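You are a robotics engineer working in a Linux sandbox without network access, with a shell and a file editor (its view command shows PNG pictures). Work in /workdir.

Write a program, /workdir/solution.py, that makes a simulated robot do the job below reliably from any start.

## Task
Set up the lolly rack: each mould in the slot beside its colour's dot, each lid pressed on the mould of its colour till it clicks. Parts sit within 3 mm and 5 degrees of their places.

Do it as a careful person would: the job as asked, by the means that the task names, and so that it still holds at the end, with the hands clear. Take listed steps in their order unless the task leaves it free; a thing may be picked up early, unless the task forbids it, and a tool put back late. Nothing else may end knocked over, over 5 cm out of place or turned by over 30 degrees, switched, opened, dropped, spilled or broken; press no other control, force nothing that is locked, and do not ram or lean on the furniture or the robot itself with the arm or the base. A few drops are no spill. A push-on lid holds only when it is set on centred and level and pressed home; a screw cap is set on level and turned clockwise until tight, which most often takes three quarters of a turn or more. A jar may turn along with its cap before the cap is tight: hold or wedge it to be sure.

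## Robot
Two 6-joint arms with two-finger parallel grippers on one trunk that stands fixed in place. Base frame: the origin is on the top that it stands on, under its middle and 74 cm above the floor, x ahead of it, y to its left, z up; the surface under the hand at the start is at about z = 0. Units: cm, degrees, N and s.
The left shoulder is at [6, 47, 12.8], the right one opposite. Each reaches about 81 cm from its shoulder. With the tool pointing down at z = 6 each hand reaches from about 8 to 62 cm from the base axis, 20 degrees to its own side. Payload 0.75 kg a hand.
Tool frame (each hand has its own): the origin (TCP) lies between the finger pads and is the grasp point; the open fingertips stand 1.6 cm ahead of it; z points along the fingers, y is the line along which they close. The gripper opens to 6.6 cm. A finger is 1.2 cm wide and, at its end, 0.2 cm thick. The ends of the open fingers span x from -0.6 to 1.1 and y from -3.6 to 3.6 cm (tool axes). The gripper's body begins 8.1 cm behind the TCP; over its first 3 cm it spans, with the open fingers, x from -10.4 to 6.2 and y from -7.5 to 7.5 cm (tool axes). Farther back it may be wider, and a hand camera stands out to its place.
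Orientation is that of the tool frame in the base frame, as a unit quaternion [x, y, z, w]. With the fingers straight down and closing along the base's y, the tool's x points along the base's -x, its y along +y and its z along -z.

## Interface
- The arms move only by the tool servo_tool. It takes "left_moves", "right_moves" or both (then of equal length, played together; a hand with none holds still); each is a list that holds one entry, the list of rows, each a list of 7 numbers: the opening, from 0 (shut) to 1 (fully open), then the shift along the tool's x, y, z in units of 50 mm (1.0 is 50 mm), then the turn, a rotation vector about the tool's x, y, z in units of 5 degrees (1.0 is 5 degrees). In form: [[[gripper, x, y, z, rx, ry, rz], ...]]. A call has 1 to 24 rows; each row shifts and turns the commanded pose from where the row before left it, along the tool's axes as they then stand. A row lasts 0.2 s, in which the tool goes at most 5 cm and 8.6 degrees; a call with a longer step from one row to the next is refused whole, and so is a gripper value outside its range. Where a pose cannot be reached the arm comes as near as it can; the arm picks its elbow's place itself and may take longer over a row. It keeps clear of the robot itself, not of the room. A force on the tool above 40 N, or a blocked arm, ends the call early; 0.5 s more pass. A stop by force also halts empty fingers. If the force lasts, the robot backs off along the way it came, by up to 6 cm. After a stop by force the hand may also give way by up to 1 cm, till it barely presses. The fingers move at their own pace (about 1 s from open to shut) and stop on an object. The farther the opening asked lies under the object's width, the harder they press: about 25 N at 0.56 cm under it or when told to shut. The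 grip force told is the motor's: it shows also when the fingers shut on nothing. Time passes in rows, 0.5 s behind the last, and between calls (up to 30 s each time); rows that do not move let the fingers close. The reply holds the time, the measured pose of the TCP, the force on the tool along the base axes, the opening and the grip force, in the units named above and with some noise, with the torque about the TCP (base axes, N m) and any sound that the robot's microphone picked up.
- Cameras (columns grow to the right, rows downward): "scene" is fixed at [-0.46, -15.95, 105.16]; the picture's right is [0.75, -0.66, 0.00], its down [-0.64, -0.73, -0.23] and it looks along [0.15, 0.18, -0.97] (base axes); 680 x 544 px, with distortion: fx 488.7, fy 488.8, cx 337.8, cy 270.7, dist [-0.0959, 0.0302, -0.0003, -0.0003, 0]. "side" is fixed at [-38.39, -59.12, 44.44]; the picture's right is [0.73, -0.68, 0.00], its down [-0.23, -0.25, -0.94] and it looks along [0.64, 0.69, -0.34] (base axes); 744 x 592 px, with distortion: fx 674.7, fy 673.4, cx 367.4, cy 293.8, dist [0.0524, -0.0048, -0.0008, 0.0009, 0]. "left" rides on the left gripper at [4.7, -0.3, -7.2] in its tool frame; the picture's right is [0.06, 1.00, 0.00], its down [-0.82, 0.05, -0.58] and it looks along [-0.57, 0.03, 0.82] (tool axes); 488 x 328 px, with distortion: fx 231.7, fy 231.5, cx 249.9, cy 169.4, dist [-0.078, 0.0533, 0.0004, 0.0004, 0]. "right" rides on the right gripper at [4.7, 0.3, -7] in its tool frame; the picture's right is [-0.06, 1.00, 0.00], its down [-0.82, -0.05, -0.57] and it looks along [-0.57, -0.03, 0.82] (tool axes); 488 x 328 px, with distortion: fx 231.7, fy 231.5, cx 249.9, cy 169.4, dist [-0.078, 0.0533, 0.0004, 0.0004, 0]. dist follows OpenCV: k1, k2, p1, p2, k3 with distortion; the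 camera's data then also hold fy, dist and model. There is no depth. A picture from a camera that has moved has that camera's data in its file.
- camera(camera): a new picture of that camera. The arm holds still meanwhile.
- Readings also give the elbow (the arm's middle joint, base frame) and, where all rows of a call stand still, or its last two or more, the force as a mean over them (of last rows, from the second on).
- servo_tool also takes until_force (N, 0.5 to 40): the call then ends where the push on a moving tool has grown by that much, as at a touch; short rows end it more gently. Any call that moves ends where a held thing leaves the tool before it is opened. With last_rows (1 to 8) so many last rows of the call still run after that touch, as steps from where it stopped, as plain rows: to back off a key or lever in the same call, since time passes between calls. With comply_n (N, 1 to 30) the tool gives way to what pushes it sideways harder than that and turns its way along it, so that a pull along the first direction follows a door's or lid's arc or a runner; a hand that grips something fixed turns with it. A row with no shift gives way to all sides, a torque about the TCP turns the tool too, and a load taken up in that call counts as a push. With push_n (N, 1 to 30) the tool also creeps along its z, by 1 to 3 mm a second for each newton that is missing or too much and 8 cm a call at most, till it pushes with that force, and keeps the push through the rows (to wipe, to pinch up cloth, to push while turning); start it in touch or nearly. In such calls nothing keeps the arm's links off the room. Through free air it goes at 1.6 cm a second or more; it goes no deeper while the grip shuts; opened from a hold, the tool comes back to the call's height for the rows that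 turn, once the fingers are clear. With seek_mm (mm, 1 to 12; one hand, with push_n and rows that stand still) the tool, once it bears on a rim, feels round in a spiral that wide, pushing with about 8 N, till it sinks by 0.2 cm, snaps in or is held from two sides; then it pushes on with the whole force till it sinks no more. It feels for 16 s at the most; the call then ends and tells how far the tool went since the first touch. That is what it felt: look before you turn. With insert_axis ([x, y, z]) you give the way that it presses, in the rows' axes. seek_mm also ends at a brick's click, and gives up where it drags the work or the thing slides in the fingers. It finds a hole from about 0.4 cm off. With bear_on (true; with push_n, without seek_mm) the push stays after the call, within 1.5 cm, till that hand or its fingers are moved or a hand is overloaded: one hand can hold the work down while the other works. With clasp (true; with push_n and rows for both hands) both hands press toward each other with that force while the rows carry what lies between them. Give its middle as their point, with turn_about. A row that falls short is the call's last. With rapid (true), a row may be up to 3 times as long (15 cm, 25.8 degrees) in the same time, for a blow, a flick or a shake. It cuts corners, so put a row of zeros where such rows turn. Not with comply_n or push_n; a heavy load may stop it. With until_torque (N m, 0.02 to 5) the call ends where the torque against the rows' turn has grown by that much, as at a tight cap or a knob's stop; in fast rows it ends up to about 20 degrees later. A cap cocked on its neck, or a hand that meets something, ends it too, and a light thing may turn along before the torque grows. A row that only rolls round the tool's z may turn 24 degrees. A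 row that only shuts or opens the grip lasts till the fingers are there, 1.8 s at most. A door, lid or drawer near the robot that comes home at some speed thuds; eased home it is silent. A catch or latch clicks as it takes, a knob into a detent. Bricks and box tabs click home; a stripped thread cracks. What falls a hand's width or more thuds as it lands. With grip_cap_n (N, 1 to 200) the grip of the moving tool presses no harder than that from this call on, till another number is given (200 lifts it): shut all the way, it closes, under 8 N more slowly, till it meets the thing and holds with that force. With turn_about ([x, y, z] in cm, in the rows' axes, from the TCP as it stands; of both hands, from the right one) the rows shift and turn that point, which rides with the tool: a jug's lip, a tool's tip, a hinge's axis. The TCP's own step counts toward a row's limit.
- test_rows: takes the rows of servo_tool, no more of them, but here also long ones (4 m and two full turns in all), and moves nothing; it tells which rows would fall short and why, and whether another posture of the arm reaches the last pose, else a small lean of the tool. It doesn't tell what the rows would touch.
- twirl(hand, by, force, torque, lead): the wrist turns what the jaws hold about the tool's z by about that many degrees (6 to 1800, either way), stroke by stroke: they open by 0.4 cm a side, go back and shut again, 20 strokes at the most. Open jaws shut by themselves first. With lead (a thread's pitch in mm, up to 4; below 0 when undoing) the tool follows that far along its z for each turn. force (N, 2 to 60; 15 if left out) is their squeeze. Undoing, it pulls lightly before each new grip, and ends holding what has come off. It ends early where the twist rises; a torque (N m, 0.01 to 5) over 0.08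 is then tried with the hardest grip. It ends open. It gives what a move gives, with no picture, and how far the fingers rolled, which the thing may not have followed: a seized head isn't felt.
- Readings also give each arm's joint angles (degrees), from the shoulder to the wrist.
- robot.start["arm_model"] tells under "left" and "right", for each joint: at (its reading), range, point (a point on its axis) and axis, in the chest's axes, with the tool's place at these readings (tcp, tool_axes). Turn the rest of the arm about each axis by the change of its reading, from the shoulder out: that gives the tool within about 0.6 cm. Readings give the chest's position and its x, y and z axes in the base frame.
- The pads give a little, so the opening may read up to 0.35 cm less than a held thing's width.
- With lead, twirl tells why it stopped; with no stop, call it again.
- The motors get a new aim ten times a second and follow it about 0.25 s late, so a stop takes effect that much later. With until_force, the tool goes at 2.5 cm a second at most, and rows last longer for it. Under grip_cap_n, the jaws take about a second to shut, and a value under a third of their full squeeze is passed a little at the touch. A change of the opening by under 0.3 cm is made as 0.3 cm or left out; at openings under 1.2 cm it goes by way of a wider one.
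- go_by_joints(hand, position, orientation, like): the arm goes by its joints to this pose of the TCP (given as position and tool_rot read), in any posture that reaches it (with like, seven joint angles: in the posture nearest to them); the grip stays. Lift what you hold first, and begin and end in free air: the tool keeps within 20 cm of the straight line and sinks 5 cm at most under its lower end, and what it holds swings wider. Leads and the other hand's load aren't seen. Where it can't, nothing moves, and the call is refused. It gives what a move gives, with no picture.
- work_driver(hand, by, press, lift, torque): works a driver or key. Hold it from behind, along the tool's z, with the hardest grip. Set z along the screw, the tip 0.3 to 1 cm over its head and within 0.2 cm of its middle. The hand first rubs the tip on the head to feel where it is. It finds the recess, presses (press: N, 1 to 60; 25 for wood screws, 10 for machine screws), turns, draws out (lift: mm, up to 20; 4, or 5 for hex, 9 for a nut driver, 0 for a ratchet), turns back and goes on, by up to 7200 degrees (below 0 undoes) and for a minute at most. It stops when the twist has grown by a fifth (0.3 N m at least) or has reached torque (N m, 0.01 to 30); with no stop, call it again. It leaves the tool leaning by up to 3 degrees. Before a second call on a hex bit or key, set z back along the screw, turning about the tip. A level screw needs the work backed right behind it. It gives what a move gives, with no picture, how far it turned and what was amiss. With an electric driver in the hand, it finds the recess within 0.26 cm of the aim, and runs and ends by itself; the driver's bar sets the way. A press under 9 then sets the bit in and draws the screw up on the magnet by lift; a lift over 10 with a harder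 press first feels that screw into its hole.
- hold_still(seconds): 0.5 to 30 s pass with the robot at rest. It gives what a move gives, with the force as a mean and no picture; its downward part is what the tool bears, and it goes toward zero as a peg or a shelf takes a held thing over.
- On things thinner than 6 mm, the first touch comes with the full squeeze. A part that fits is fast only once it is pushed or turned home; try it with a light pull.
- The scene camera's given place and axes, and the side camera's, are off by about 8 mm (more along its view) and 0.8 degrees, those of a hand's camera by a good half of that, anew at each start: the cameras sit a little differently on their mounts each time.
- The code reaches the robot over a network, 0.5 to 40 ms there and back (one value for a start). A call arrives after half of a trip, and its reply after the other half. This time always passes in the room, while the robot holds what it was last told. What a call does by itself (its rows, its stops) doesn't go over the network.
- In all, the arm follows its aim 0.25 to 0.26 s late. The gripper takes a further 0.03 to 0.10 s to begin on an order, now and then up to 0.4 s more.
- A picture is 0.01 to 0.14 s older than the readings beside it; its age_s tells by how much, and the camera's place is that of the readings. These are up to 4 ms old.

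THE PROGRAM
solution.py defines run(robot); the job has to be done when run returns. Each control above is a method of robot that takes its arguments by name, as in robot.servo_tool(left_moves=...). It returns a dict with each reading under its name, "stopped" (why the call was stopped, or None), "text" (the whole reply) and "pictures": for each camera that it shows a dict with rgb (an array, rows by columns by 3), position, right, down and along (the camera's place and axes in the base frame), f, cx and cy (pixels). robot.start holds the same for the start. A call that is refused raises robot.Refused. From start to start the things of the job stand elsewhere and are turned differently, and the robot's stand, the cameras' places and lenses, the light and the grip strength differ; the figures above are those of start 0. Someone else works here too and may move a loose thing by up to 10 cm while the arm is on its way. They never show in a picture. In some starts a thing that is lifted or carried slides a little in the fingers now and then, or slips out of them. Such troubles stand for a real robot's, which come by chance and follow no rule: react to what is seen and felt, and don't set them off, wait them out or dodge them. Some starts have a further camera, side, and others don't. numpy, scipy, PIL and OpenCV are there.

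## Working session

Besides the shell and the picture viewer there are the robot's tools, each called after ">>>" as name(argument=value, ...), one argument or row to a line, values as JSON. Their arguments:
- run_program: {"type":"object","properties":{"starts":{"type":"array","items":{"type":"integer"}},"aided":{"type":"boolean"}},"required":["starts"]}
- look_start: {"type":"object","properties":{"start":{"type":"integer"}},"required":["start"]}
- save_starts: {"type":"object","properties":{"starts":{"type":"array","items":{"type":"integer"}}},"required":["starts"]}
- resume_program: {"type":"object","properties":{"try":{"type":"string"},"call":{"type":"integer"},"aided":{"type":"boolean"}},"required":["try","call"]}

Start 0 reads:
clock: 0.0
left_position: [32.43, 14.25, 24.47]
left_tool_rot: [0.001, 1.0, 0.004, -0.004]
left_ft_force: [-0.5, -0.2, 0.5]
left_wrist_torque: [0.02, -0.01, 0.0]
left_grip_width: 6.59
left_grip_force: 0.1
left_joint angles: [51.1, 13.0, 0.0, 69.9, 0.0, 97.8, 51.0]
left_elbow: [13.9, 37.21, 40.7]
right_position: [27.53, -9.13, 28.47]
right_tool_rot: [-0.001, 1.0, -0.006, -0.003]
right_ft_force: [0.3, 0.3, 0.2]
right_wrist_torque: [0.0, -0.02, 0.0]
right_grip_width: 6.59
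right_grip_force: 0.0
right_joint angles: [60.4, 18.8, 0.0, 53.5, 0.0, 108.6, 60.3]
right_elbow: [13.61, -33.7, 39.31]
chest position: [-0.01, 0.02, 12.81]
chest axes: [[1.0, -0.0002, 0.0], [0.0002, 1.0, 0.0], [0.0, 0.0, 1.0]]
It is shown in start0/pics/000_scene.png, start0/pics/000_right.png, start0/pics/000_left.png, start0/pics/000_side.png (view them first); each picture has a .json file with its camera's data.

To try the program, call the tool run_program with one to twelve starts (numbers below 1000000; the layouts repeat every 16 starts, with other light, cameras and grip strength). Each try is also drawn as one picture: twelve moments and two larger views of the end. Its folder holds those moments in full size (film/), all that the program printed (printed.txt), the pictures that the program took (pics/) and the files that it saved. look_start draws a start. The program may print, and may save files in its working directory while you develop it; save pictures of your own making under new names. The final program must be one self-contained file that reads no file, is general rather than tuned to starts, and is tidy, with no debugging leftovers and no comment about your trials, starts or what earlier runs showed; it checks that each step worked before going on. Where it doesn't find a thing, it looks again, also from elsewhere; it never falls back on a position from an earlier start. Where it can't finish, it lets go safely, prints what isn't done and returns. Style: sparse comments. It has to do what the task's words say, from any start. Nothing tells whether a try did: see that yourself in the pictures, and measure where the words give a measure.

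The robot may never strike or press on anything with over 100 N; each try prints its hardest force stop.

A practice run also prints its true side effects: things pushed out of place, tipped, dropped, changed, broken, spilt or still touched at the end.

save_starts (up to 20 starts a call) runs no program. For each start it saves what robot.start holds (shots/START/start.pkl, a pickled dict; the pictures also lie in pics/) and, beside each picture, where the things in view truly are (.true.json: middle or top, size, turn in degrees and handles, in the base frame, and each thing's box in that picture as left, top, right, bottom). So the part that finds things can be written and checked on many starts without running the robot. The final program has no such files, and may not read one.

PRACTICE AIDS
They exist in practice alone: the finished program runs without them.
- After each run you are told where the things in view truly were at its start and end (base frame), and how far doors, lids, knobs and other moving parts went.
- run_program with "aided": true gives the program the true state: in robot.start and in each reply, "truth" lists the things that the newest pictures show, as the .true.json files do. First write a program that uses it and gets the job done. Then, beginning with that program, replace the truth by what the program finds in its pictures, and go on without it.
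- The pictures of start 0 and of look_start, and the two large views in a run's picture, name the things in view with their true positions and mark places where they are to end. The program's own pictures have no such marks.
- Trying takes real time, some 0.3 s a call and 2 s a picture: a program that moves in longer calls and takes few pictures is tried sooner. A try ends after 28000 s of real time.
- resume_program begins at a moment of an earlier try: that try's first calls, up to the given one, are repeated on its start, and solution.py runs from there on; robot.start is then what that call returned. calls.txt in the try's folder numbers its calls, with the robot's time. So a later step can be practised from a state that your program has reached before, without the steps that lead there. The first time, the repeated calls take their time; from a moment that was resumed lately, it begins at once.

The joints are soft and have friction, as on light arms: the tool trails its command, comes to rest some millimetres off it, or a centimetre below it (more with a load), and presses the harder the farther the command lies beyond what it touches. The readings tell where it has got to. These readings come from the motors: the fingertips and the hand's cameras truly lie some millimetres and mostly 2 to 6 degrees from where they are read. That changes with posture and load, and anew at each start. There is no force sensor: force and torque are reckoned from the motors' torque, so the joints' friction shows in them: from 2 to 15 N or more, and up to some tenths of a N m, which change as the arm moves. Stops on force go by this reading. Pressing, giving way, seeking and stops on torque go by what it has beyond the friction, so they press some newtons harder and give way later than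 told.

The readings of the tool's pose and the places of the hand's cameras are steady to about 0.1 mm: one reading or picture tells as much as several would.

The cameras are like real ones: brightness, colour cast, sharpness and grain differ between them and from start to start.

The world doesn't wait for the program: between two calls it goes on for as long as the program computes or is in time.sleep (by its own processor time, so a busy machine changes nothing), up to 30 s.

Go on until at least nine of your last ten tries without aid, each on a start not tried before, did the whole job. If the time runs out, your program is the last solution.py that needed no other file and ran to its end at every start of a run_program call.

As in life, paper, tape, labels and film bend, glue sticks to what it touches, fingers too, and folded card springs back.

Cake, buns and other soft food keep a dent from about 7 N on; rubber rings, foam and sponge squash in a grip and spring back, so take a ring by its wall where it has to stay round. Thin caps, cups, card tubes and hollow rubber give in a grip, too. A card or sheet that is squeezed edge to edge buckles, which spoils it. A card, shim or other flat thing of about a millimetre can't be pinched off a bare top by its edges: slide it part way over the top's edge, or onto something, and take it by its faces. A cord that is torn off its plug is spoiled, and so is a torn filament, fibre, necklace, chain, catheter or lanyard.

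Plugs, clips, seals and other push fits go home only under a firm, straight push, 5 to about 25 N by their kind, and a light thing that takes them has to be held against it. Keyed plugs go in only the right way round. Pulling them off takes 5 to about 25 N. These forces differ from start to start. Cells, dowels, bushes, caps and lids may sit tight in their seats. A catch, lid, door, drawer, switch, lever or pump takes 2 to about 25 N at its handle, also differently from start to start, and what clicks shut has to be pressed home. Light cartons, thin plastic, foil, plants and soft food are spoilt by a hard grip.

```bash
cd /workdir; ls -laR . | head -50; cat start0/pics/*.json; nproc; python3 -c "import cv2, scipy, numpy; print(cv2.__version__, scipy.__version__, numpy.__version__)"
```

```text
.:
total 16
drwxr-xr-x  4 agent agent 4096 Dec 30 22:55 .
drwxr-xr-x 22 root  root  4096 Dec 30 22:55 ..
drwxr-xr-x  2 agent agent 4096 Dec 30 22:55 pics
drwxr-xr-x  3 agent agent 4096 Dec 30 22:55 start0

./pics:
total 8
drwxr-xr-x 2 agent agent 4096 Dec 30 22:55 .
drwxr-xr-x 4 agent agent 4096 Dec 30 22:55 ..

./start0:
total 12
drwxr-xr-x 3 agent agent 4096 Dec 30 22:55 .
drwxr-xr-x 4 agent agent 4096 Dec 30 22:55 ..
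drwxr-xr-x 2 agent agent 4096 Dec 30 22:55 pics

./start0/pics:
total 1524
drwxr-xr-x 2 agent agent   4096 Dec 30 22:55 .
drwxr-xr-x 3 agent agent   4096 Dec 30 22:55 ..
-rw-r--r-- 1 agent agent    268 Jan  1  1970 000_left.json
-rw-r--r-- 1 agent agent 251860 Jan  1  1970 000_left.png
-rw-r--r-- 1 agent agent    274 Jan  1  1970 000_right.json
-rw-r--r-- 1 agent agent 253222 Jan  1  1970 000_right.png
-rw-r--r-- 1 agent agent    274 Jan  1  1970 000_scene.json
-rw-r--r-- 1 agent agent 473502 Jan  1  1970 000_scene.png
-rw-r--r-- 1 agent agent    275 Jan  1  1970 000_side.json
-rw-r--r-- 1 agent agent 552951 Jan  1  1970 000_side.png
{"position": [27.73, 13.82, 31.65], "right": [-0.058, 0.9983, 0.0086], "down": [0.82, 0.0427, 0.5708], "along": [0.5695, 0.0401, -0.821], "f": 231.7, "cx": 249.9, "cy": 169.4, "fy": 231.5, "dist": [-0.078, 0.0533, 0.0004, 0.0004, 0], "model": "radial", "age_s": 0.047}{"position": [23.02, -8.73, 35.66], "right": [0.0582, 0.9982, -0.0127], "down": [0.8203, -0.0405, 0.5704], "along": [0.5688, -0.0436, -0.8212], "f": 231.7, "cx": 249.9, "cy": 169.4, "fy": 231.5, "dist": [-0.078, 0.0533, 0.0004, 0.0004, 0], "model": "radial", "age_s": 0.023}{"position": [-0.46, -15.95, 105.16], "right": [0.754, -0.6569, 0.0], "down": [-0.6386, -0.733, -0.2345], "along": [0.154, 0.1768, -0.9721], "f": 488.7, "cx": 337.8, "cy": 270.7, "fy": 488.8, "dist": [-0.0959, 0.0302, -0.0003, -0.0003, 0], "model": "radial", "age_s": 0.081}{"position": [-38.39, -59.12, 44.44], "right": [0.7331, -0.6801, 0.0], "down": [-0.2338, -0.2521, -0.939], "along": [0.6386, 0.6884, -0.3438], "f": 674.7, "cx": 367.4, "cy": 293.8, "fy": 673.4, "dist": [0.0524, -0.0048, -0.0008, 0.0009, 0], "model": "radial", "age_s": 0.061}2
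4.12.0 1.16.1 2.3.5
```

View /workdir/start0/pics/000_scene.png

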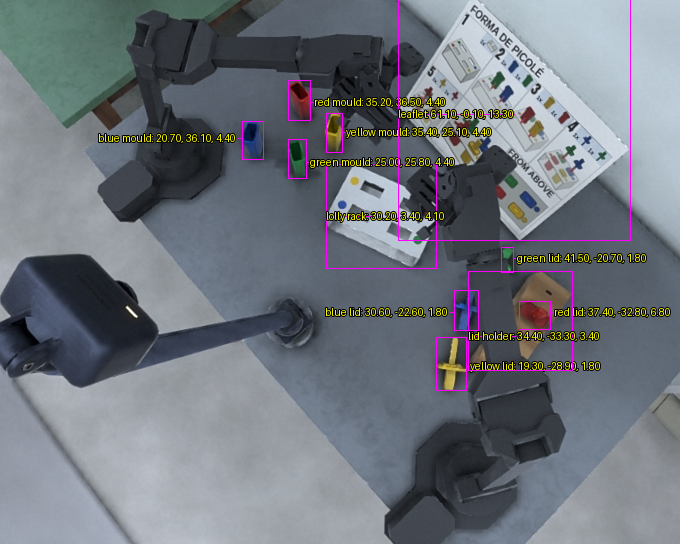

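View /workdir/start0/pics/000_right.png

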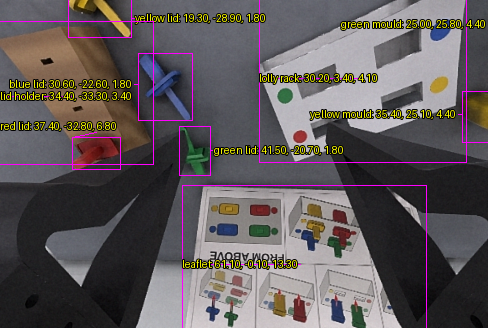

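View /workdir/start0/pics/000_left.png

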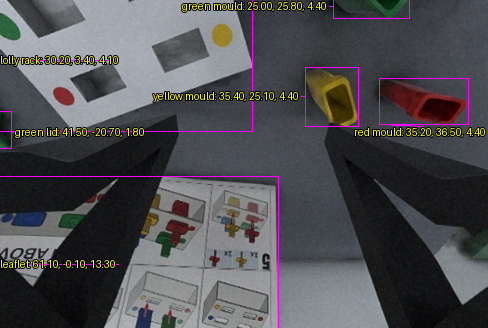

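View /workdir/start0/pics/000_side.png

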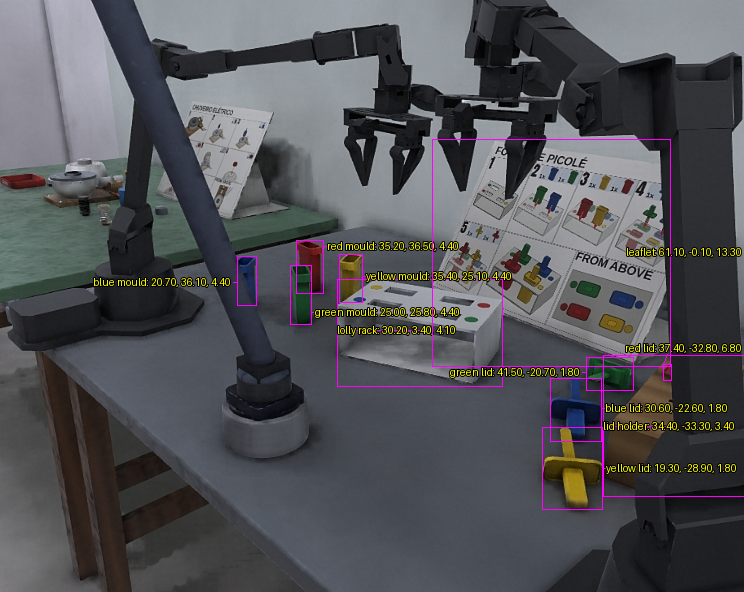

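>>> save_starts(
  starts=[0,1,2,3,4,5,6,7,8,9,10,11,12,13,14,15],
)

```text
shots/0: start.pkl, pics/000_scene.true.json, pics/000_right.true.json, pics/000_left.true.json, pics/000_side.true.json
shots/1: start.pkl, pics/000_scene.true.json, pics/000_right.true.json, pics/000_left.true.json, pics/000_side.true.json
shots/2: start.pkl, pics/000_scene.true.json, pics/000_right.true.json, pics/000_left.true.json, pics/000_side.true.json
shots/3: start.pkl, pics/000_scene.true.json, pics/000_right.true.json, pics/000_left.true.json, pics/000_side.true.json
shots/4: start.pkl, pics/000_scene.true.json, pics/000_right.true.json, pics/000_left.true.json, pics/000_side.true.json
shots/5: start.pkl, pics/000_scene.true.json, pics/000_right.true.json, pics/000_left.true.json, pics/000_side.true.json
shots/6: start.pkl, pics/000_scene.true.json, pics/000_right.true.json, pics/000_left.true.json, pics/000_side.true.json
shots/7: start.pkl, pics/000_scene.true.json, pics/000_right.true.json, pics/000_left.true.json, pics/000_side.true.json
shots/8: start.pkl, pics/000_scene.true.json, pics/000_right.true.json, pics/000_left.true.json, pics/000_side.true.json
shots/9: start.pkl, pics/000_scene.true.json, pics/000_right.true.json, pics/000_left.true.json, pics/000_side.true.json
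shots/10: start.pkl, pics/000_scene.true.json, pics/000_right.true.json, pics/000_left.true.json, pics/000_side.true.json
shots/11: start.pkl, pics/000_scene.true.json, pics/000_right.true.json, pics/000_left.true.json, pics/000_side.true.json
shots/12: start.pkl, pics/000_scene.true.json, pics/000_right.true.json, pics/000_left.true.json, pics/000_side.true.json
shots/13: start.pkl, pics/000_scene.true.json, pics/000_right.true.json, pics/000_left.true.json, pics/000_side.true.json
shots/14: start.pkl, pics/000_scene.true.json, pics/000_right.true.json, pics/000_left.true.json, pics/000_side.true.json
shots/15: start.pkl, pics/000_scene.true.json, pics/000_right.true.json, pics/000_left.true.json, pics/000_side.true.json
```

```bash
cd /workdir; ls shots/0 shots/0/pics; cat shots/0/pics/000_scene.true.json; echo; python3 -c "
import pickle,pprint
s=pickle.load(open('shots/0/start.pkl','rb'))
for k,v in s.items():
    if k=='pictures':
        for c,p in v.items(): print(c,{a:(b if a!='rgb' else b.shape) for a,b in p.items()})
    else: print(k, ':', v)
"
```

```text
shots/0:
pics
start.pkl

shots/0/pics:
000_left.json
000_left.png
000_left.true.json
000_right.json
000_right.png
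000_right.true.json
000_scene.json
000_scene.png
000_scene.true.json
000_side.json
000_side.png
000_side.true.json
{"time_s": 0.0, "things": [{"name": "lolly rack", "centre": [30.2, 3.4, 4.1], "size": [21.0, 13.0, 8.2], "yaw": 112.0, "tilt": 0, "foot_top_z": [0.0, 8.2], "box": [326, 164, 436, 268]}, {"name": "red mould", "centre": [35.2, 36.5, 4.4], "size": [5.4, 2.9, 8.8], "yaw": 84.0, "tilt": 0, "foot_top_z": [0.0, 8.8], "box": [288, 80, 310, 120]}, {"name": "yellow mould", "centre": [35.4, 25.1, 4.4], "size": [5.4, 2.9, 8.8], "yaw": 31.0, "tilt": 0, "foot_top_z": [0.0, 8.8], "box": [326, 113, 342, 152]}, {"name": "green mould", "centre": [25.0, 25.8, 4.4], "size": [5.4, 2.9, 8.8], "yaw": -119.0, "tilt": 0, "foot_top_z": [0.0, 8.8], "box": [288, 139, 306, 178]}, {"name": "blue mould", "centre": [20.7, 36.1, 4.4], "size": [5.4, 2.9, 8.8], "yaw": 38.0, "tilt": 0, "foot_top_z": [0.0, 8.8], "box": [242, 121, 263, 159]}, {"name": "red lid", "centre": [37.4, -32.8, 6.8], "size": [5.7, 3.2, 10.9], "yaw": -81.0, "tilt": 0, "foot_top_z": [1.3, 12.2], "box": [519, 301, 550, 329]}, {"name": "yellow lid", "centre": [19.3, -28.9, 1.8], "size": [5.7, 3.2, 10.9], "yaw": -50.0, "tilt": 103, "foot_top_z": [-1.0, 4.5], "box": [436, 337, 466, 390]}, {"name": "green lid", "centre": [41.5, -20.7, 1.8], "size": [5.7, 3.2, 10.9], "yaw": 96.0, "tilt": 103, "foot_top_z": [-1.0, 4.5], "box": [501, 247, 513, 272]}, {"name": "blue lid", "centre": [30.6, -22.6, 1.8], "size": [5.7, 3.2, 10.9], "yaw": -57.0, "tilt": 103, "foot_top_z": [-1.0, 4.5], "box": [454, 290, 478, 330]}, {"name": "leaflet", "centre": [61.1, -0.1, 13.3], "size": [42.0, 19.3, 26.5], "yaw": -94.0, "tilt": 0, "foot_top_z": [0.0, 26.5], "box": [398, -6, 630, 240]}, {"name": "lid holder", "centre": [34.4, -33.3, 3.4], "size": [8.0,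 23.6, 6.8], "yaw": -81.0, "tilt": 0, "foot_top_z": [0.0, 6.8], "box": [468, 271, 572, 370]}]}
stopped : None
text : clock: 0.0
left_position: [32.43, 14.25, 24.47]
left_tool_rot: [0.001, 1.0, 0.004, -0.004]
left_ft_force: [-0.5, -0.2, 0.5]
left_wrist_torque: [0.02, -0.01, 0.0]
left_grip_width: 6.59
left_grip_force: 0.1
left_joint angles: [51.1, 13.0, 0.0, 69.9, 0.0, 97.8, 51.0]
left_elbow: [13.9, 37.21, 40.7]
right_position: [27.53, -9.13, 28.47]
right_tool_rot: [-0.001, 1.0, -0.006, -0.003]
right_ft_force: [0.3, 0.3, 0.2]
right_wrist_torque: [0.0, -0.02, 0.0]
right_grip_width: 6.59
right_grip_force: 0.0
right_joint angles: [60.4, 18.8, 0.0, 53.5, 0.0, 108.6, 60.3]
right_elbow: [13.61, -33.7, 39.31]
chest position: [-0.01, 0.02, 12.81]
chest axes: [[1.0, -0.0002, 0.0], [0.0002, 1.0, 0.0], [0.0, 0.0, 1.0]]
clock : 0.0
left_position : [32.43, 14.25, 24.47]
left_tool_rot : [0.001, 1.0, 0.004, -0.004]
left_ft_force : [-0.5, -0.2, 0.5]
left_wrist_torque : [0.02, -0.01, 0.0]
left_grip_width : 6.59
left_grip_force : 0.1
left_joint angles : [51.1, 13.0, 0.0, 69.9, 0.0, 97.8, 51.0]
left_elbow : [13.9, 37.21, 40.7]
right_position : [27.53, -9.13, 28.47]
right_tool_rot : [-0.001, 1.0, -0.006, -0.003]
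right_ft_force : [0.3, 0.3, 0.2]
right_wrist_torque : [0.0, -0.02, 0.0]
right_grip_width : 6.59
right_grip_force : 0.0
right_joint angles : [60.4, 18.8, 0.0, 53.5, 0.0, 108.6, 60.3]
right_elbow : [13.61, -33.7, 39.31]
chest position : [-0.01, 0.02, 12.81]
chest axes : [[1.0, -0.0002, 0.0], [0.0002, 1.0, 0.0], [0.0, 0.0, 1.0]]
scene {'position': array([ -0.46, -15.95, 105.16]), 'right': array([ 0.754 , -0.6569,  0.    ]), 'down': array([-0.6386, -0.733 , -0.2345]), 'along': array([ 0.154 ,  0.1768, -0.9721]), 'f': 488.7, 'cx': 337.8, 'cy': 270.7, 'fy': 488.8, 'dist': array([-0.0959,  0.0302, -0.0003, -0.0003,  0.    ]), 'model': 'radial', 'age_s': 0.081, 'rgb': (544, 680, 3)}
right {'position': array([23.02, -8.73, 35.66]), 'right': array([ 0.0582,  0.9982, -0.0127]), 'down': array([ 0.8203, -0.0405,  0.5704]), 'along': array([ 0.5688, -0.0436, -0.8212]), 'f': 231.7, 'cx': 249.9, 'cy': 169.4, 'fy': 231.5, 'dist': array([-0.078 ,  0.0533,  0.0004,  0.0004,  0.    ]), 'model': 'radial', 'age_s': 0.023, 'rgb': (328, 488, 3)}
left {'position': array([27.73, 13.82, 31.65]), 'right': array([-0.058 ,  0.9983,  0.0086]), 'down': array([0.82  , 0.0427, 0.5708]), 'along': array([ 0.5695,  0.0401, -0.821 ]), 'f': 231.7, 'cx': 249.9, 'cy': 169.4, 'fy': 231.5, 'dist': array([-0.078 ,  0.0533,  0.0004,  0.0004,  0.    ]), 'model': 'radial', 'age_s': 0.047, 'rgb': (328, 488, 3)}
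side {'position': array([-38.39, -59.12,  44.44]), 'right': array([ 0.7331, -0.6801,  0.    ]), 'down': array([-0.2338, -0.2521, -0.939 ]), 'along': array([ 0.6386,  0.6884, -0.3438]), 'f': 674.7, 'cx': 367.4, 'cy': 293.8, 'fy': 673.4, 'dist': array([ 0.0524, -0.0048, -0.0008,  0.0009,  0.    ]), 'model': 'radial', 'age_s': 0.061, 'rgb': (592, 744, 3)}
arm_model : {'left': {'at': [51.1, 12.96, 0.0, 69.87, 0.04, 97.81, 50.96], 'range': [[-175.0, 175.0], [-104.0, 70.0], [0.0, 0.0], [2.0, 178.0], [-175.0, 175.0], [-105.0, 126.0], [-175.0, 175.0]], 'point': [[6.0, 47.0, -4.8], [6.0, 47.0, 0.0], [6.0, 47.0, 0.0], [13.87, 37.25, 27.9], [26.33, 21.81, 30.4], [32.56, 14.09, 31.65], [32.48, 14.17, 21.17]], 'axis': [[0.0, 0.0, -1.0], [0.7782, 0.628, 0.0], [0.0, 0.0, 0.0], [0.7782, 0.628, 0.0], [-0.6231, 0.7721, -0.1248], [0.7782, 0.628, -0.0007], [0.0076, -0.0083, 0.9999]], 'slides': [False, False, False, False, False, False, False], 'tcp': [32.42, 14.25, 11.68], 'tool_axes': [[-1.0, 0.0017, 0.0068], [0.0017, 1.0, 0.0083], [-0.0068, 0.0083, -0.9999]]}, 'right': {'at': [60.37, 18.78, 0.0, 53.46, 0.05, 108.62, 60.25], 'range': [[-175.0, 175.0], [-104.0, 70.0], [0.0, 0.0], [2.0, 178.0], [-175.0, 175.0], [-105.0, 126.0], [-175.0, 175.0]], 'point': [[6.0, -47.0, -4.8], [6.0, -47.0, 0.0], [6.0, -47.0, 0.0], [13.56, -33.71, 26.49], [22.98, -17.15, 32.59], [27.69, -8.87, 35.64], [27.6, -9.0, 25.17]], 'axis': [[0.0, 0.0, 1.0], [-0.8692, 0.4944, 0.0], [0.0, 0.0, 0.0], [-0.8692, 0.4944, 0.0], [0.4708, 0.8278, 0.3051], [-0.8694, 0.4942, 0.0008], [-0.0081, -0.0126, -0.9999]], 'slides': [False, False, False, False, False, False, False], 'tcp': [27.53, -9.12, 15.67], 'tool_axes': [[-1.0, -0.0014, 0.0073], [-0.0015, 0.9999, -0.0126], [-0.0073, -0.0126, -0.9999]]}}
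```

```bash
cd /workdir; mkdir -p dev; cat > dev/truth.py <<'E'
import json,glob,pickle
def truth(s):
    T={}
    for f in glob.glob(f'/workdir/shots/{s}/pics/*.true.json'):
        for t in json.load(open(f))['things']: T[t['name']]=t
    return T
def start(s): return pickle.load(open(f'/workdir/shots/{s}/start.pkl','rb'))
if __name__=='__main__':
  for s in range(16):
    T=truth(s); st=start(s)
    print('---',s,list(st['pictures']), st['left_position'], st['right_position'], st['chest position'], st['arm_model']['left']['point'][1], st['pictures']['scene']['position'])
    for n in sorted(T, key=lambda n:n.split()[-1]):
        t=T[n]; print('  ',n,t['centre'],t['size'],t['yaw'],t['tilt'],t['foot_top_z'],{k:v for k,v in t.items() if k not in('name','centre','size','yaw','tilt','foot_top_z','box')})
E
python3 dev/truth.py
python3 - <<'E'
from PIL import Image
for g in range(4):
    W=Image.new('RGB',(1360,1088))
    for i in range(4):
        W.paste(Image.open(f'/workdir/shots/{g*4+i}/pics/000_scene.png'),((i%2)*680,(i//2)*544))
    W.save(f'/workdir/dev/scene{g}.png')
E
```

```text
--- 0 ['scene', 'right', 'left', 'side'] [32.43, 14.25, 24.47] [27.53, -9.13, 28.47] [-0.01, 0.02, 12.81] [6.0, 47.0, 0.0] [ -0.46 -15.95 105.16]
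   lid holder [34.4, -33.3, 3.4] [8.0, 23.6, 6.8] -81.0 0 [0.0, 6.8] {}
   leaflet [61.1, -0.1, 13.3] [42.0, 19.3, 26.5] -94.0 0 [0.0, 26.5] {}
   red lid [37.4, -32.8, 6.8] [5.7, 3.2, 10.9] -81.0 0 [1.3, 12.2] {}
   yellow lid [19.3, -28.9, 1.8] [5.7, 3.2, 10.9] -50.0 103 [-1.0, 4.5] {}
   green lid [41.5, -20.7, 1.8] [5.7, 3.2, 10.9] 96.0 103 [-1.0, 4.5] {}
   blue lid [30.6, -22.6, 1.8] [5.7, 3.2, 10.9] -57.0 103 [-1.0, 4.5] {}
   red mould [35.2, 36.5, 4.4] [5.4, 2.9, 8.8] 84.0 0 [0.0, 8.8] {}
   yellow mould [35.4, 25.1, 4.4] [5.4, 2.9, 8.8] 31.0 0 [0.0, 8.8] {}
   green mould [25.0, 25.8, 4.4] [5.4, 2.9, 8.8] -119.0 0 [0.0, 8.8] {}
   blue mould [20.7, 36.1, 4.4] [5.4, 2.9, 8.8] 38.0 0 [0.0, 8.8] {}
   lolly rack [30.2, 3.4, 4.1] [21.0, 13.0, 8.2] 112.0 0 [0.0, 8.2] {}
--- 1 ['scene', 'right', 'left', 'side'] [27.16, 10.27, 28.73] [33.1, -12.61, 24.31] [-0.0, 0.0, 12.81] [6.0, 47.0, 0.0] [ 44.35   7.05 114.08]
   lid holder [39.5, -31.5, 3.4] [8.0, 23.6, 6.8] -81.0 0 [0.0, 6.8] {}
   leaflet [52.1, 7.0, 13.3] [42.0, 19.3, 26.5] -84.0 0 [0.0, 26.5] {}
   red lid [42.4, -31.0, 6.8] [5.7, 3.2, 10.9] -81.0 0 [1.3, 12.2] {}
   yellow lid [24.1, -37.7, 1.8] [5.7, 3.2, 10.9] 149.0 103 [-1.0, 4.5] {}
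   green lid [48.7, -37.8, 1.8] [5.7, 3.2, 10.9] -92.0 103 [-1.0, 4.5] {}
   blue lid [35.0, -24.6, 1.8] [5.7, 3.2, 10.9] 72.0 103 [-1.0, 4.5] {}
   red mould [20.8, 26.6, 4.4] [5.4, 2.9, 8.8] -155.0 0 [0.0, 8.8] {}
   yellow mould [36.2, 24.5, 4.4] [5.4, 2.9, 8.8] 92.0 0 [0.0, 8.8] {}
   green mould [16.4, 20.2, 4.4] [5.4, 2.9, 8.8] 165.0 0 [0.0, 8.8] {}
   blue mould [20.1, 39.1, 4.4] [5.4, 2.9, 8.8] 50.0 0 [0.0, 8.8] {}
   lolly rack [25.5, -3.8, 4.1] [21.0, 13.0, 8.2] -13.0 0 [0.0, 8.2] {}
--- 2 ['scene', 'right', 'left', 'side'] [33.38, 11.91, 26.98] [27.67, -8.66, 28.3] [0.01, 0.0, 12.77] [6.0, 47.0, 0.0] [ 35.07 -25.78 114.07]
   lid holder [29.3, -34.6, 3.4] [8.0, 23.6, 6.8] -91.0 0 [0.0, 6.8] {}
   leaflet [57.0, -4.4, 13.3] [42.0, 19.3, 26.5] -91.0 0 [0.0, 26.5] {}
   red lid [35.4, -42.6, 1.8] [5.7, 3.2, 10.9] -111.0 103 [-1.0, 4.5] {}
   yellow lid [26.7, -16.3, 1.8] [5.7, 3.2, 10.9] 28.0 103 [-1.0, 4.5] {}
   green lid [47.1, -30.6, 1.8] [5.7, 3.2, 10.9] 34.0 103 [-1.0, 4.5] {}
   blue lid [22.8, -48.3, 1.8] [5.7, 3.2, 10.9] -17.0 103 [-1.0, 4.5] {}
   red mould [32.3, 43.0, 4.4] [5.4, 2.9, 8.8] -154.0 0 [0.0, 8.8] {}
   yellow mould [39.1, 25.1, 4.4] [5.4, 2.9, 8.8] -94.0 0 [0.0, 8.8] {}
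   green mould [8.6, 8.5, 4.4] [5.4, 2.9, 8.8] 0.0 0 [0.0, 8.8] {}
   blue mould [29.1, 22.9, 4.4] [5.4, 2.9, 8.8] 54.0 0 [0.0, 8.8] {}
   lolly rack [30.3, 4.6, 4.1] [21.0, 13.0, 8.2] 33.0 0 [0.0, 8.2] {}
--- 3 ['scene', 'right', 'left', 'side'] [34.68, 23.48, 24.46] [34.65, -7.48, 24.26] [0.02, 0.0, 12.8] [6.0, 47.0, 0.0] [-3.62  1.89 99.11]
   lid holder [12.8, -26.1, 3.4] [8.0, 23.6, 6.8] -89.0 0 [0.0, 6.8] {}
   leaflet [50.3, 9.1, 13.3] [42.0, 19.3, 26.5] -81.0 0 [0.0, 26.5] {}
   red lid [15.8, -26.1, 6.8] [5.7, 3.2, 10.9] -89.0 0 [1.3, 12.2] {}
   yellow lid [18.9, -11.9, 1.8] [5.7, 3.2, 10.9] 107.0 103 [-1.0, 4.5] {}
   green lid [29.7, -20.4, 1.8] [5.7, 3.2, 10.9] -108.0 103 [-1.0, 4.5] {}
   blue lid [9.8, -26.2, 6.8] [5.7, 3.2, 10.9] -89.0 0 [1.3, 12.2] {}
   red mould [28.3, 36.0, 4.4] [5.4, 2.9, 8.8] -100.0 0 [0.0, 8.8] {}
   yellow mould [31.1, 24.1, 4.4] [5.4, 2.9, 8.8] -26.0 0 [0.0, 8.8] {}
   green mould [22.5, 25.4, 4.4] [5.4, 2.9, 8.8] -98.0 0 [0.0, 8.8] {}
   blue mould [20.2, 34.2, 4.4] [5.4, 2.9, 8.8] 100.0 0 [0.0, 8.8] {}
   lolly rack [24.0, 5.9, 4.1] [21.0, 13.0, 8.2] -103.0 0 [0.0, 8.2] {}
--- 4 ['scene', 'right', 'left', 'side'] [30.56, 18.01, 24.49] [34.35, -8.79, 24.28] [-0.0, 0.0, 12.79] [6.0, 47.0, 0.0] [-11.13  50.99 140.38]
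   lid holder [25.7, -25.7, 3.4] [8.0, 23.6, 6.8] -110.0 0 [0.0, 6.8] {}
   leaflet [59.9, 10.8, 13.3] [42.0, 19.3, 26.5] -90.0 0 [0.0, 26.5] {}
   red lid [35.5, -21.1, 1.8] [5.7, 3.2, 10.9] -137.0 103 [-1.0, 4.5] {}
   yellow lid [13.7, -29.6, 1.8] [5.7, 3.2, 10.9] -142.0 103 [-1.0, 4.5] {}
   green lid [41.4, -28.4, 1.8] [5.7, 3.2, 10.9] 170.0 103 [-1.0, 4.5] {}
   blue lid [26.9, -18.0, 1.8] [5.7, 3.2, 10.9] 55.0 103 [-1.0, 4.5] {}
   red mould [35.0, 33.7, 4.4] [5.4, 2.9, 8.8] -118.0 0 [0.0, 8.8] {}
   yellow mould [42.6, 23.5, 4.4] [5.4, 2.9, 8.8] 52.0 0 [0.0, 8.8] {}
   green mould [18.7, 25.3, 4.4] [5.4, 2.9, 8.8] 129.0 0 [0.0, 8.8] {}
   blue mould [24.8, 49.0, 4.4] [5.4, 2.9, 8.8] -40.0 0 [0.0, 8.8] {}
   lolly rack [32.8, 3.6, 4.1] [21.0, 13.0, 8.2] -141.0 0 [0.0, 8.2] {}
--- 5 ['scene', 'right', 'left', 'side'] [33.35, 12.04, 24.35] [31.53, -16.22, 24.43] [0.01, 0.01, 12.8] [6.0, 47.0, 0.0] [ -3.22 -11.65 115.14]
   lid holder [27.2, -30.9, 3.4] [8.0, 23.6, 6.8] -93.0 0 [0.0, 6.8] {}
   leaflet [52.8, -7.4, 13.3] [42.0, 19.3, 26.5] -92.0 0 [0.0, 26.5] {}
   red lid [32.1, -23.4, 1.8] [5.7, 3.2, 10.9] -63.0 103 [-1.0, 4.5] {}
   yellow lid [18.1, -23.0, 1.8] [5.7, 3.2, 10.9] -65.0 103 [-1.0, 4.5] {}
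   green lid [44.8, -39.9, 1.8] [5.7, 3.2, 10.9] 174.0 103 [-1.0, 4.5] {}
   blue lid [25.0, -45.1, 1.8] [5.7, 3.2, 10.9] -120.0 103 [-1.0, 4.5] {}
   red mould [29.3, 32.0, 4.4] [5.4, 2.9, 8.8] -31.0 0 [0.0, 8.8] {}
   yellow mould [36.0, 14.4, 4.4] [5.4, 2.9, 8.8] 177.0 0 [0.0, 8.8] {}
   green mould [8.3, 10.4, 4.4] [5.4, 2.9, 8.8] -130.0 0 [0.0, 8.8] {}
   blue mould [26.1, 43.4, 4.4] [5.4, 2.9, 8.8] -33.0 0 [0.0, 8.8] {}
   lolly rack [29.1, -4.2, 4.1] [21.0, 13.0, 8.2] 112.0 0 [0.0, 8.2] {}
--- 6 ['scene', 'right', 'left', 'side'] [34.15, 9.51, 24.35] [31.25, -16.59, 24.43] [-0.01, 0.0, 12.8] [6.0, 47.0, 0.0] [ 12.35 -11.86 113.41]
   lid holder [27.8, -28.7, 3.4] [8.0, 23.6, 6.8] -78.0 0 [0.0, 6.8] {}
   leaflet [62.8, -4.5, 13.3] [42.0, 19.3, 26.5] -90.0 0 [0.0, 26.5] {}
   red lid [30.2, -35.8, 1.8] [5.7, 3.2, 10.9] -101.0 103 [-1.0, 4.5] {}
   yellow lid [14.3, -20.5, 1.8] [5.7, 3.2, 10.9] -49.0 103 [-1.0, 4.5] {}
   green lid [39.7, -33.6, 1.8] [5.7, 3.2, 10.9] -35.0 103 [-1.0, 4.5] {}
   blue lid [24.7, -19.5, 1.8] [5.7, 3.2, 10.9] 49.0 103 [-1.0, 4.5] {}
   red mould [34.6, 39.8, 4.4] [5.4, 2.9, 8.8] -38.0 0 [0.0, 8.8] {}
   yellow mould [46.0, 10.8, 4.4] [5.4, 2.9, 8.8] -87.0 0 [0.0, 8.8] {}
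   green mould [23.0, 10.5, 4.4] [5.4, 2.9, 8.8] -61.0 0 [0.0, 8.8] {}
   blue mould [33.2, 16.4, 4.4] [5.4, 2.9, 8.8] -94.0 0 [0.0, 8.8] {}
   lolly rack [21.0, -6.9, 4.1] [21.0, 13.0, 8.2] 8.0 0 [0.0, 8.2] {}
--- 7 ['scene', 'right', 'left', 'side'] [34.36, 23.86, 24.47] [34.52, -8.13, 26.5] [0.0, 0.0, 12.8] [6.0, 47.0, 0.0] [-6.93 18.8  98.49]
   lid holder [37.9, -25.9, 3.4] [8.0, 23.6, 6.8] -82.0 0 [0.0, 6.8] {}
   leaflet [60.3, 8.5, 13.3] [42.0, 19.3, 26.5] -82.0 0 [0.0, 26.5] {}
   red lid [42.6, -16.4, 1.8] [5.7, 3.2, 10.9] -122.0 103 [-1.0, 4.5] {}
   yellow lid [22.9, -18.7, 1.8] [5.7, 3.2, 10.9] 115.0 103 [-1.0, 4.5] {}
   green lid [46.5, -7.4, 1.8] [5.7, 3.2, 10.9] -120.0 103 [-1.0, 4.5] {}
   blue lid [30.7, -19.3, 1.8] [5.7, 3.2, 10.9] 85.0 103 [-1.0, 4.5] {}
   red mould [42.0, 27.6, 4.4] [5.4, 2.9, 8.8] -79.0 0 [0.0, 8.8] {}
   yellow mould [35.6, 34.0, 4.4] [5.4, 2.9, 8.8] -104.0 0 [0.0, 8.8] {}
   green mould [30.0, 26.0, 4.4] [5.4, 2.9, 8.8] -161.0 0 [0.0, 8.8] {}
   blue mould [20.4, 34.4, 4.4] [5.4, 2.9, 8.8] -49.0 0 [0.0, 8.8] {}
   lolly rack [25.5, 6.8, 4.1] [21.0, 13.0, 8.2] -102.0 0 [0.0, 8.2] {}
--- 8 ['scene', 'right', 'left', 'side'] [39.57, 46.95, 20.43] [28.34, -30.85, 35.94] [-0.01, 0.02, 12.79] [6.0, 47.0, 0.0] [ -1.65   3.26 118.42]
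   lid holder [39.5, -43.6, 3.4] [8.0, 23.6, 6.8] -86.0 0 [0.0, 6.8] {}
   red lid [38.9, -28.8, 1.8] [5.7, 3.2, 10.9] 26.0 103 [-1.0, 4.5] {}
   yellow lid [26.6, -46.5, 6.6] [5.7, 3.2, 10.9] -168.0 9 [0.7, 12.4] {}
   green lid [55.2, -42.9, 1.8] [5.7, 3.2, 10.9] -25.0 103 [-1.0, 4.5] {}
   blue lid [33.2, -39.3, 6.7] [5.7, 3.2, 10.9] 52.0 3 [1.1, 12.3] {}
   red mould [35.4, 28.2, 4.4] [5.4, 2.9, 8.8] -172.0 0 [0.0, 8.8] {}
   yellow mould [26.5, 9.2, 4.4] [5.4, 2.9, 8.8] 36.0 0 [0.0, 8.8] {}
   green mould [15.3, 9.2, 4.4] [5.4, 2.9, 8.8] 180.0 0 [0.0, 8.8] {}
   blue mould [36.9, 17.0, 4.4] [5.4, 2.9, 8.8] -89.0 0 [0.0, 8.8] {}
   lolly rack [24.1, -10.9, 4.1] [21.0, 13.0, 8.2] 175.0 0 [0.0, 8.2] {}
--- 9 ['scene', 'right', 'left', 'side'] [27.64, 31.49, 32.83] [29.02, -1.0, 24.24] [-0.0, -0.01, 12.82] [6.0, 47.0, 0.0] [  3.02  17.06 113.97]
   lid holder [26.6, -26.3, 3.4] [8.0, 23.6, 6.8] -62.0 0 [0.0, 6.8] {}
   leaflet [58.4, 4.1, 13.3] [42.0, 19.3, 26.5] -100.0 0 [0.0, 26.5] {}
   red lid [23.9, -8.0, 1.8] [5.7, 3.2, 10.9] 26.0 103 [-1.0, 4.5] {}
   yellow lid [25.1, -35.8, 1.8] [5.7, 3.2, 10.9] -90.0 103 [-1.0, 4.5] {}
   green lid [38.9, -25.0, 6.7] [5.7, 3.2, 10.9] -139.0 3 [1.2, 12.3] {}
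   blue lid [19.0, -20.5, 1.8] [5.7, 3.2, 10.9] -89.0 103 [-1.0, 4.5] {}
   red mould [52.4, 37.6, 4.4] [5.4, 2.9, 8.8] 139.0 0 [0.0, 8.8] {}
   yellow mould [26.8, 33.7, 4.4] [5.4, 2.9, 8.8] 30.0 0 [0.0, 8.8] {}
   green mould [16.1, 31.2, 4.4] [5.4, 2.9, 8.8] 140.0 0 [0.0, 8.8] {}
   blue mould [32.1, 54.2, 4.4] [5.4, 2.9, 8.8] -108.0 0 [0.0, 8.8] {}
   lolly rack [25.6, 17.6, 4.1] [21.0, 13.0, 8.2] -15.0 0 [0.0, 8.2] {}
--- 10 ['scene', 'right', 'left', 'side'] [32.14, 14.87, 24.42] [33.33, -11.97, 24.32] [0.02, 0.01, 12.81] [6.0, 47.0, 0.0] [ -1.18  17.76 108.9 ]
   lid holder [30.9, -26.7, 3.4] [8.0, 23.6, 6.8] -104.0 0 [0.0, 6.8] {}
   leaflet [55.2, 15.8, 13.3] [42.0, 19.3, 26.5] -96.0 0 [0.0, 26.5] {}
   red lid [39.4, -23.6, 6.6] [5.7, 3.2, 10.9] -76.0 7 [0.8, 12.4] {}
   yellow lid [16.7, -30.4, 1.8] [5.7, 3.2, 10.9] -149.0 103 [-1.0, 4.5] {}
   green lid [39.5, -36.6, 1.8] [5.7, 3.2, 10.9] 51.0 103 [-1.0, 4.5] {}
   blue lid [32.1, -22.1, 6.7] [5.7, 3.2, 10.9] -142.0 3 [1.1, 12.3] {}
   red mould [27.8, 31.8, 4.4] [5.4, 2.9, 8.8] -58.0 0 [0.0, 8.8] {}
   yellow mould [37.0, 21.7, 4.4] [5.4, 2.9, 8.8] -89.0 0 [0.0, 8.8] {}
   green mould [28.8, 19.8, 4.4] [5.4, 2.9, 8.8] -178.0 0 [0.0, 8.8] {}
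   blue mould [19.5, 31.2, 4.4] [5.4, 2.9, 8.8] -164.0 0 [0.0, 8.8] {}
   lolly rack [25.4, 2.6, 4.1] [21.0, 13.0, 8.2] -30.0 0 [0.0, 8.2] {}
--- 11 ['scene', 'right', 'left', 'side'] [32.77, 13.43, 24.34] [31.96, -15.22, 24.46] [-0.0, 0.01, 12.82] [6.0, 47.0, 0.0] [  6.35  14.57 113.02]
   lid holder [34.3, -32.8, 3.4] [8.0, 23.6, 6.8] -90.0 0 [0.0, 6.8] {}
   leaflet [60.9, -1.7, 13.3] [42.0, 19.3, 26.5] -90.0 0 [0.0, 26.5] {}
   red lid [33.5, -19.4, 1.8] [5.7, 3.2, 10.9] 138.0 103 [-1.0, 4.5] {}
   yellow lid [24.7, -17.0, 1.8] [5.7, 3.2, 10.9] -85.0 103 [-1.0, 4.5] {}
   green lid [49.0, -27.5, 1.8] [5.7, 3.2, 10.9] 163.0 103 [-1.0, 4.5] {}
   blue lid [31.3, -32.9, 6.8] [5.7, 3.2, 10.9] -90.0 0 [1.3, 12.2] {}
   red mould [41.2, 45.5, 4.4] [5.4, 2.9, 8.8] -52.0 0 [0.0, 8.8] {}
   yellow mould [48.2, 24.6, 4.4] [5.4, 2.9, 8.8] 63.0 0 [0.0, 8.8] {}
   green mould [31.1, 19.6, 4.4] [5.4, 2.9, 8.8] -173.0 0 [0.0, 8.8] {}
   blue mould [23.7, 31.6, 4.4] [5.4, 2.9, 8.8] 95.0 0 [0.0, 8.8] {}
   lolly rack [28.1, 1.9, 4.1] [21.0, 13.0, 8.2] -16.0 0 [0.0, 8.2] {}
--- 12 ['scene', 'right', 'left', 'side'] [39.72, 47.06, 30.39] [36.87, -37.32, 30.85] [-0.01, -0.0, 12.79] [6.0, 47.0, 0.0] [ 36.41  -1.03 120.67]
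   lid holder [33.9, -38.4, 3.4] [8.0, 23.6, 6.8] -92.0 0 [0.0, 6.8] {}
   red lid [38.6, -33.1, 6.5] [5.7, 3.2, 10.9] 80.0 10 [0.6, 12.4] {}
   yellow lid [17.0, -31.3, 1.8] [5.7, 3.2, 10.9] 176.0 103 [-1.0, 4.5] {}
   green lid [48.6, -40.8, 1.8] [5.7, 3.2, 10.9] 136.0 103 [-1.0, 4.5] {}
   blue lid [30.7, -46.3, 1.8] [5.7, 3.2, 10.9] 78.0 103 [-1.0, 4.5] {}
   red mould [50.4, 21.5, 4.4] [5.4, 2.9, 8.8] -174.0 0 [0.0, 8.8] {}
   yellow mould [22.0, 8.3, 4.4] [5.4, 2.9, 8.8] -92.0 0 [0.0, 8.8] {}
   green mould [29.6, 22.0, 4.4] [5.4, 2.9, 8.8] -53.0 0 [0.0, 8.8] {}
   blue mould [19.7, 35.5, 4.4] [5.4, 2.9, 8.8] 108.0 0 [0.0, 8.8] {}
   lolly rack [26.9, -11.0, 4.1] [21.0, 13.0, 8.2] 128.0 0 [0.0, 8.2] {}
--- 13 ['scene', 'right', 'left', 'side'] [34.14, 9.54, 24.34] [33.14, -12.53, 24.32] [-0.0, 0.02, 12.8] [6.0, 47.0, 0.0] [-19.11  -8.65 106.22]
   lid holder [32.3, -27.9, 3.4] [8.0, 23.6, 6.8] -104.0 0 [0.0, 6.8] {}
   leaflet [51.3, 6.1, 13.3] [42.0, 19.3, 26.5] -90.0 0 [0.0, 26.5] {}
   red lid [34.8, -36.3, 1.8] [5.7, 3.2, 10.9] -109.0 103 [-1.0, 4.5] {}
   yellow lid [11.9, -27.7, 1.8] [5.7, 3.2, 10.9] -179.0 103 [-1.0, 4.5] {}
   green lid [45.6, -23.2, 1.8] [5.7, 3.2, 10.9] -171.0 103 [-1.0, 4.5] {}
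   blue lid [25.9, -35.3, 1.8] [5.7, 3.2, 10.9] 52.0 103 [-1.0, 4.5] {}
   red mould [36.7, 39.7, 4.4] [5.4, 2.9, 8.8] -38.0 0 [0.0, 8.8] {}
   yellow mould [23.6, 25.7, 4.4] [5.4, 2.9, 8.8] 145.0 0 [0.0, 8.8] {}
   green mould [15.6, 16.8, 4.4] [5.4, 2.9, 8.8] 158.0 0 [0.0, 8.8] {}
   blue mould [25.2, 34.4, 4.4] [5.4, 2.9, 8.8] -109.0 0 [0.0, 8.8] {}
   lolly rack [18.4, -1.1, 4.1] [21.0, 13.0, 8.2] 74.0 0 [0.0, 8.2] {}
--- 14 ['scene', 'right', 'left', 'side'] [28.99, 1.88, 24.28] [31.62, -37.16, 30.83] [0.0, 0.01, 12.8] [6.0, 47.0, 0.0] [  6.52 -21.61 111.43]
   lid holder [34.7, -45.1, 3.4] [8.0, 23.6, 6.8] -99.0 0 [0.0, 6.8] {}
   leaflet [59.7, -2.4, 13.3] [42.0, 19.3, 26.5] -83.0 0 [0.0, 26.5] {}
   red lid [37.1, -37.0, 1.8] [5.7, 3.2, 10.9] 45.0 103 [-1.0, 4.5] {}
   yellow lid [19.3, -29.5, 1.8] [5.7, 3.2, 10.9] -133.0 103 [-1.0, 4.5] {}
   green lid [46.9, -37.8, 1.8] [5.7, 3.2, 10.9] 88.0 103 [-1.0, 4.5] {}
   blue lid [29.3, -48.7, 6.7] [5.7, 3.2, 10.9] 151.0 1 [1.2, 12.2] {}
   red mould [43.2, 23.7, 4.4] [5.4, 2.9, 8.8] 91.0 0 [0.0, 8.8] {}
   yellow mould [42.4, 6.5, 4.4] [5.4, 2.9, 8.8] -157.0 0 [0.0, 8.8] {}
   green mould [15.4, 18.9, 4.4] [5.4, 2.9, 8.8] 7.0 0 [0.0, 8.8] {}
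   blue mould [17.1, 34.7, 4.4] [5.4, 2.9, 8.8] -155.0 0 [0.0, 8.8] {}
   lolly rack [24.7, -15.4, 4.1] [21.0, 13.0, 8.2] -178.0 0 [0.0, 8.2] {}
--- 15 ['scene', 'right', 'left', 'side'] [29.02, 1.23, 24.15] [30.63, -28.5, 31.21] [-0.0, 0.01, 12.8] [6.0, 47.0, 0.0] [ -6.02 -15.18 111.6 ]
   lid holder [32.5, -43.6, 3.4] [8.0, 23.6, 6.8] -102.0 0 [0.0, 6.8] {}
   leaflet [54.0, -2.8, 13.3] [42.0, 19.3, 26.5] -97.0 0 [0.0, 26.5] {}
   red lid [37.1, -33.5, 1.8] [5.7, 3.2, 10.9] 86.0 103 [-1.0, 4.5] {}
   yellow lid [19.9, -34.6, 1.8] [5.7, 3.2, 10.9] -176.0 103 [-1.0, 4.5] {}
   green lid [47.4, -36.9, 1.8] [5.7, 3.2, 10.9] 162.0 103 [-1.0, 4.5] {}
   blue lid [29.5, -43.0, 6.8] [5.7, 3.2, 10.9] -102.0 0 [1.3, 12.2] {}
   red mould [35.5, 29.3, 4.4] [5.4, 2.9, 8.8] -78.0 0 [0.0, 8.8] {}
   yellow mould [34.7, 8.5, 4.4] [5.4, 2.9, 8.8] 170.0 0 [0.0, 8.8] {}
   green mould [13.7, 12.4, 4.4] [5.4, 2.9, 8.8] -119.0 0 [0.0, 8.8] {}
   blue mould [14.4, 32.1, 4.4] [5.4, 2.9, 8.8] 69.0 0 [0.0, 8.8] {}
   lolly rack [25.9, -7.5, 4.1] [21.0, 13.0, 8.2] -50.0 0 [0.0, 8.2] {}
```

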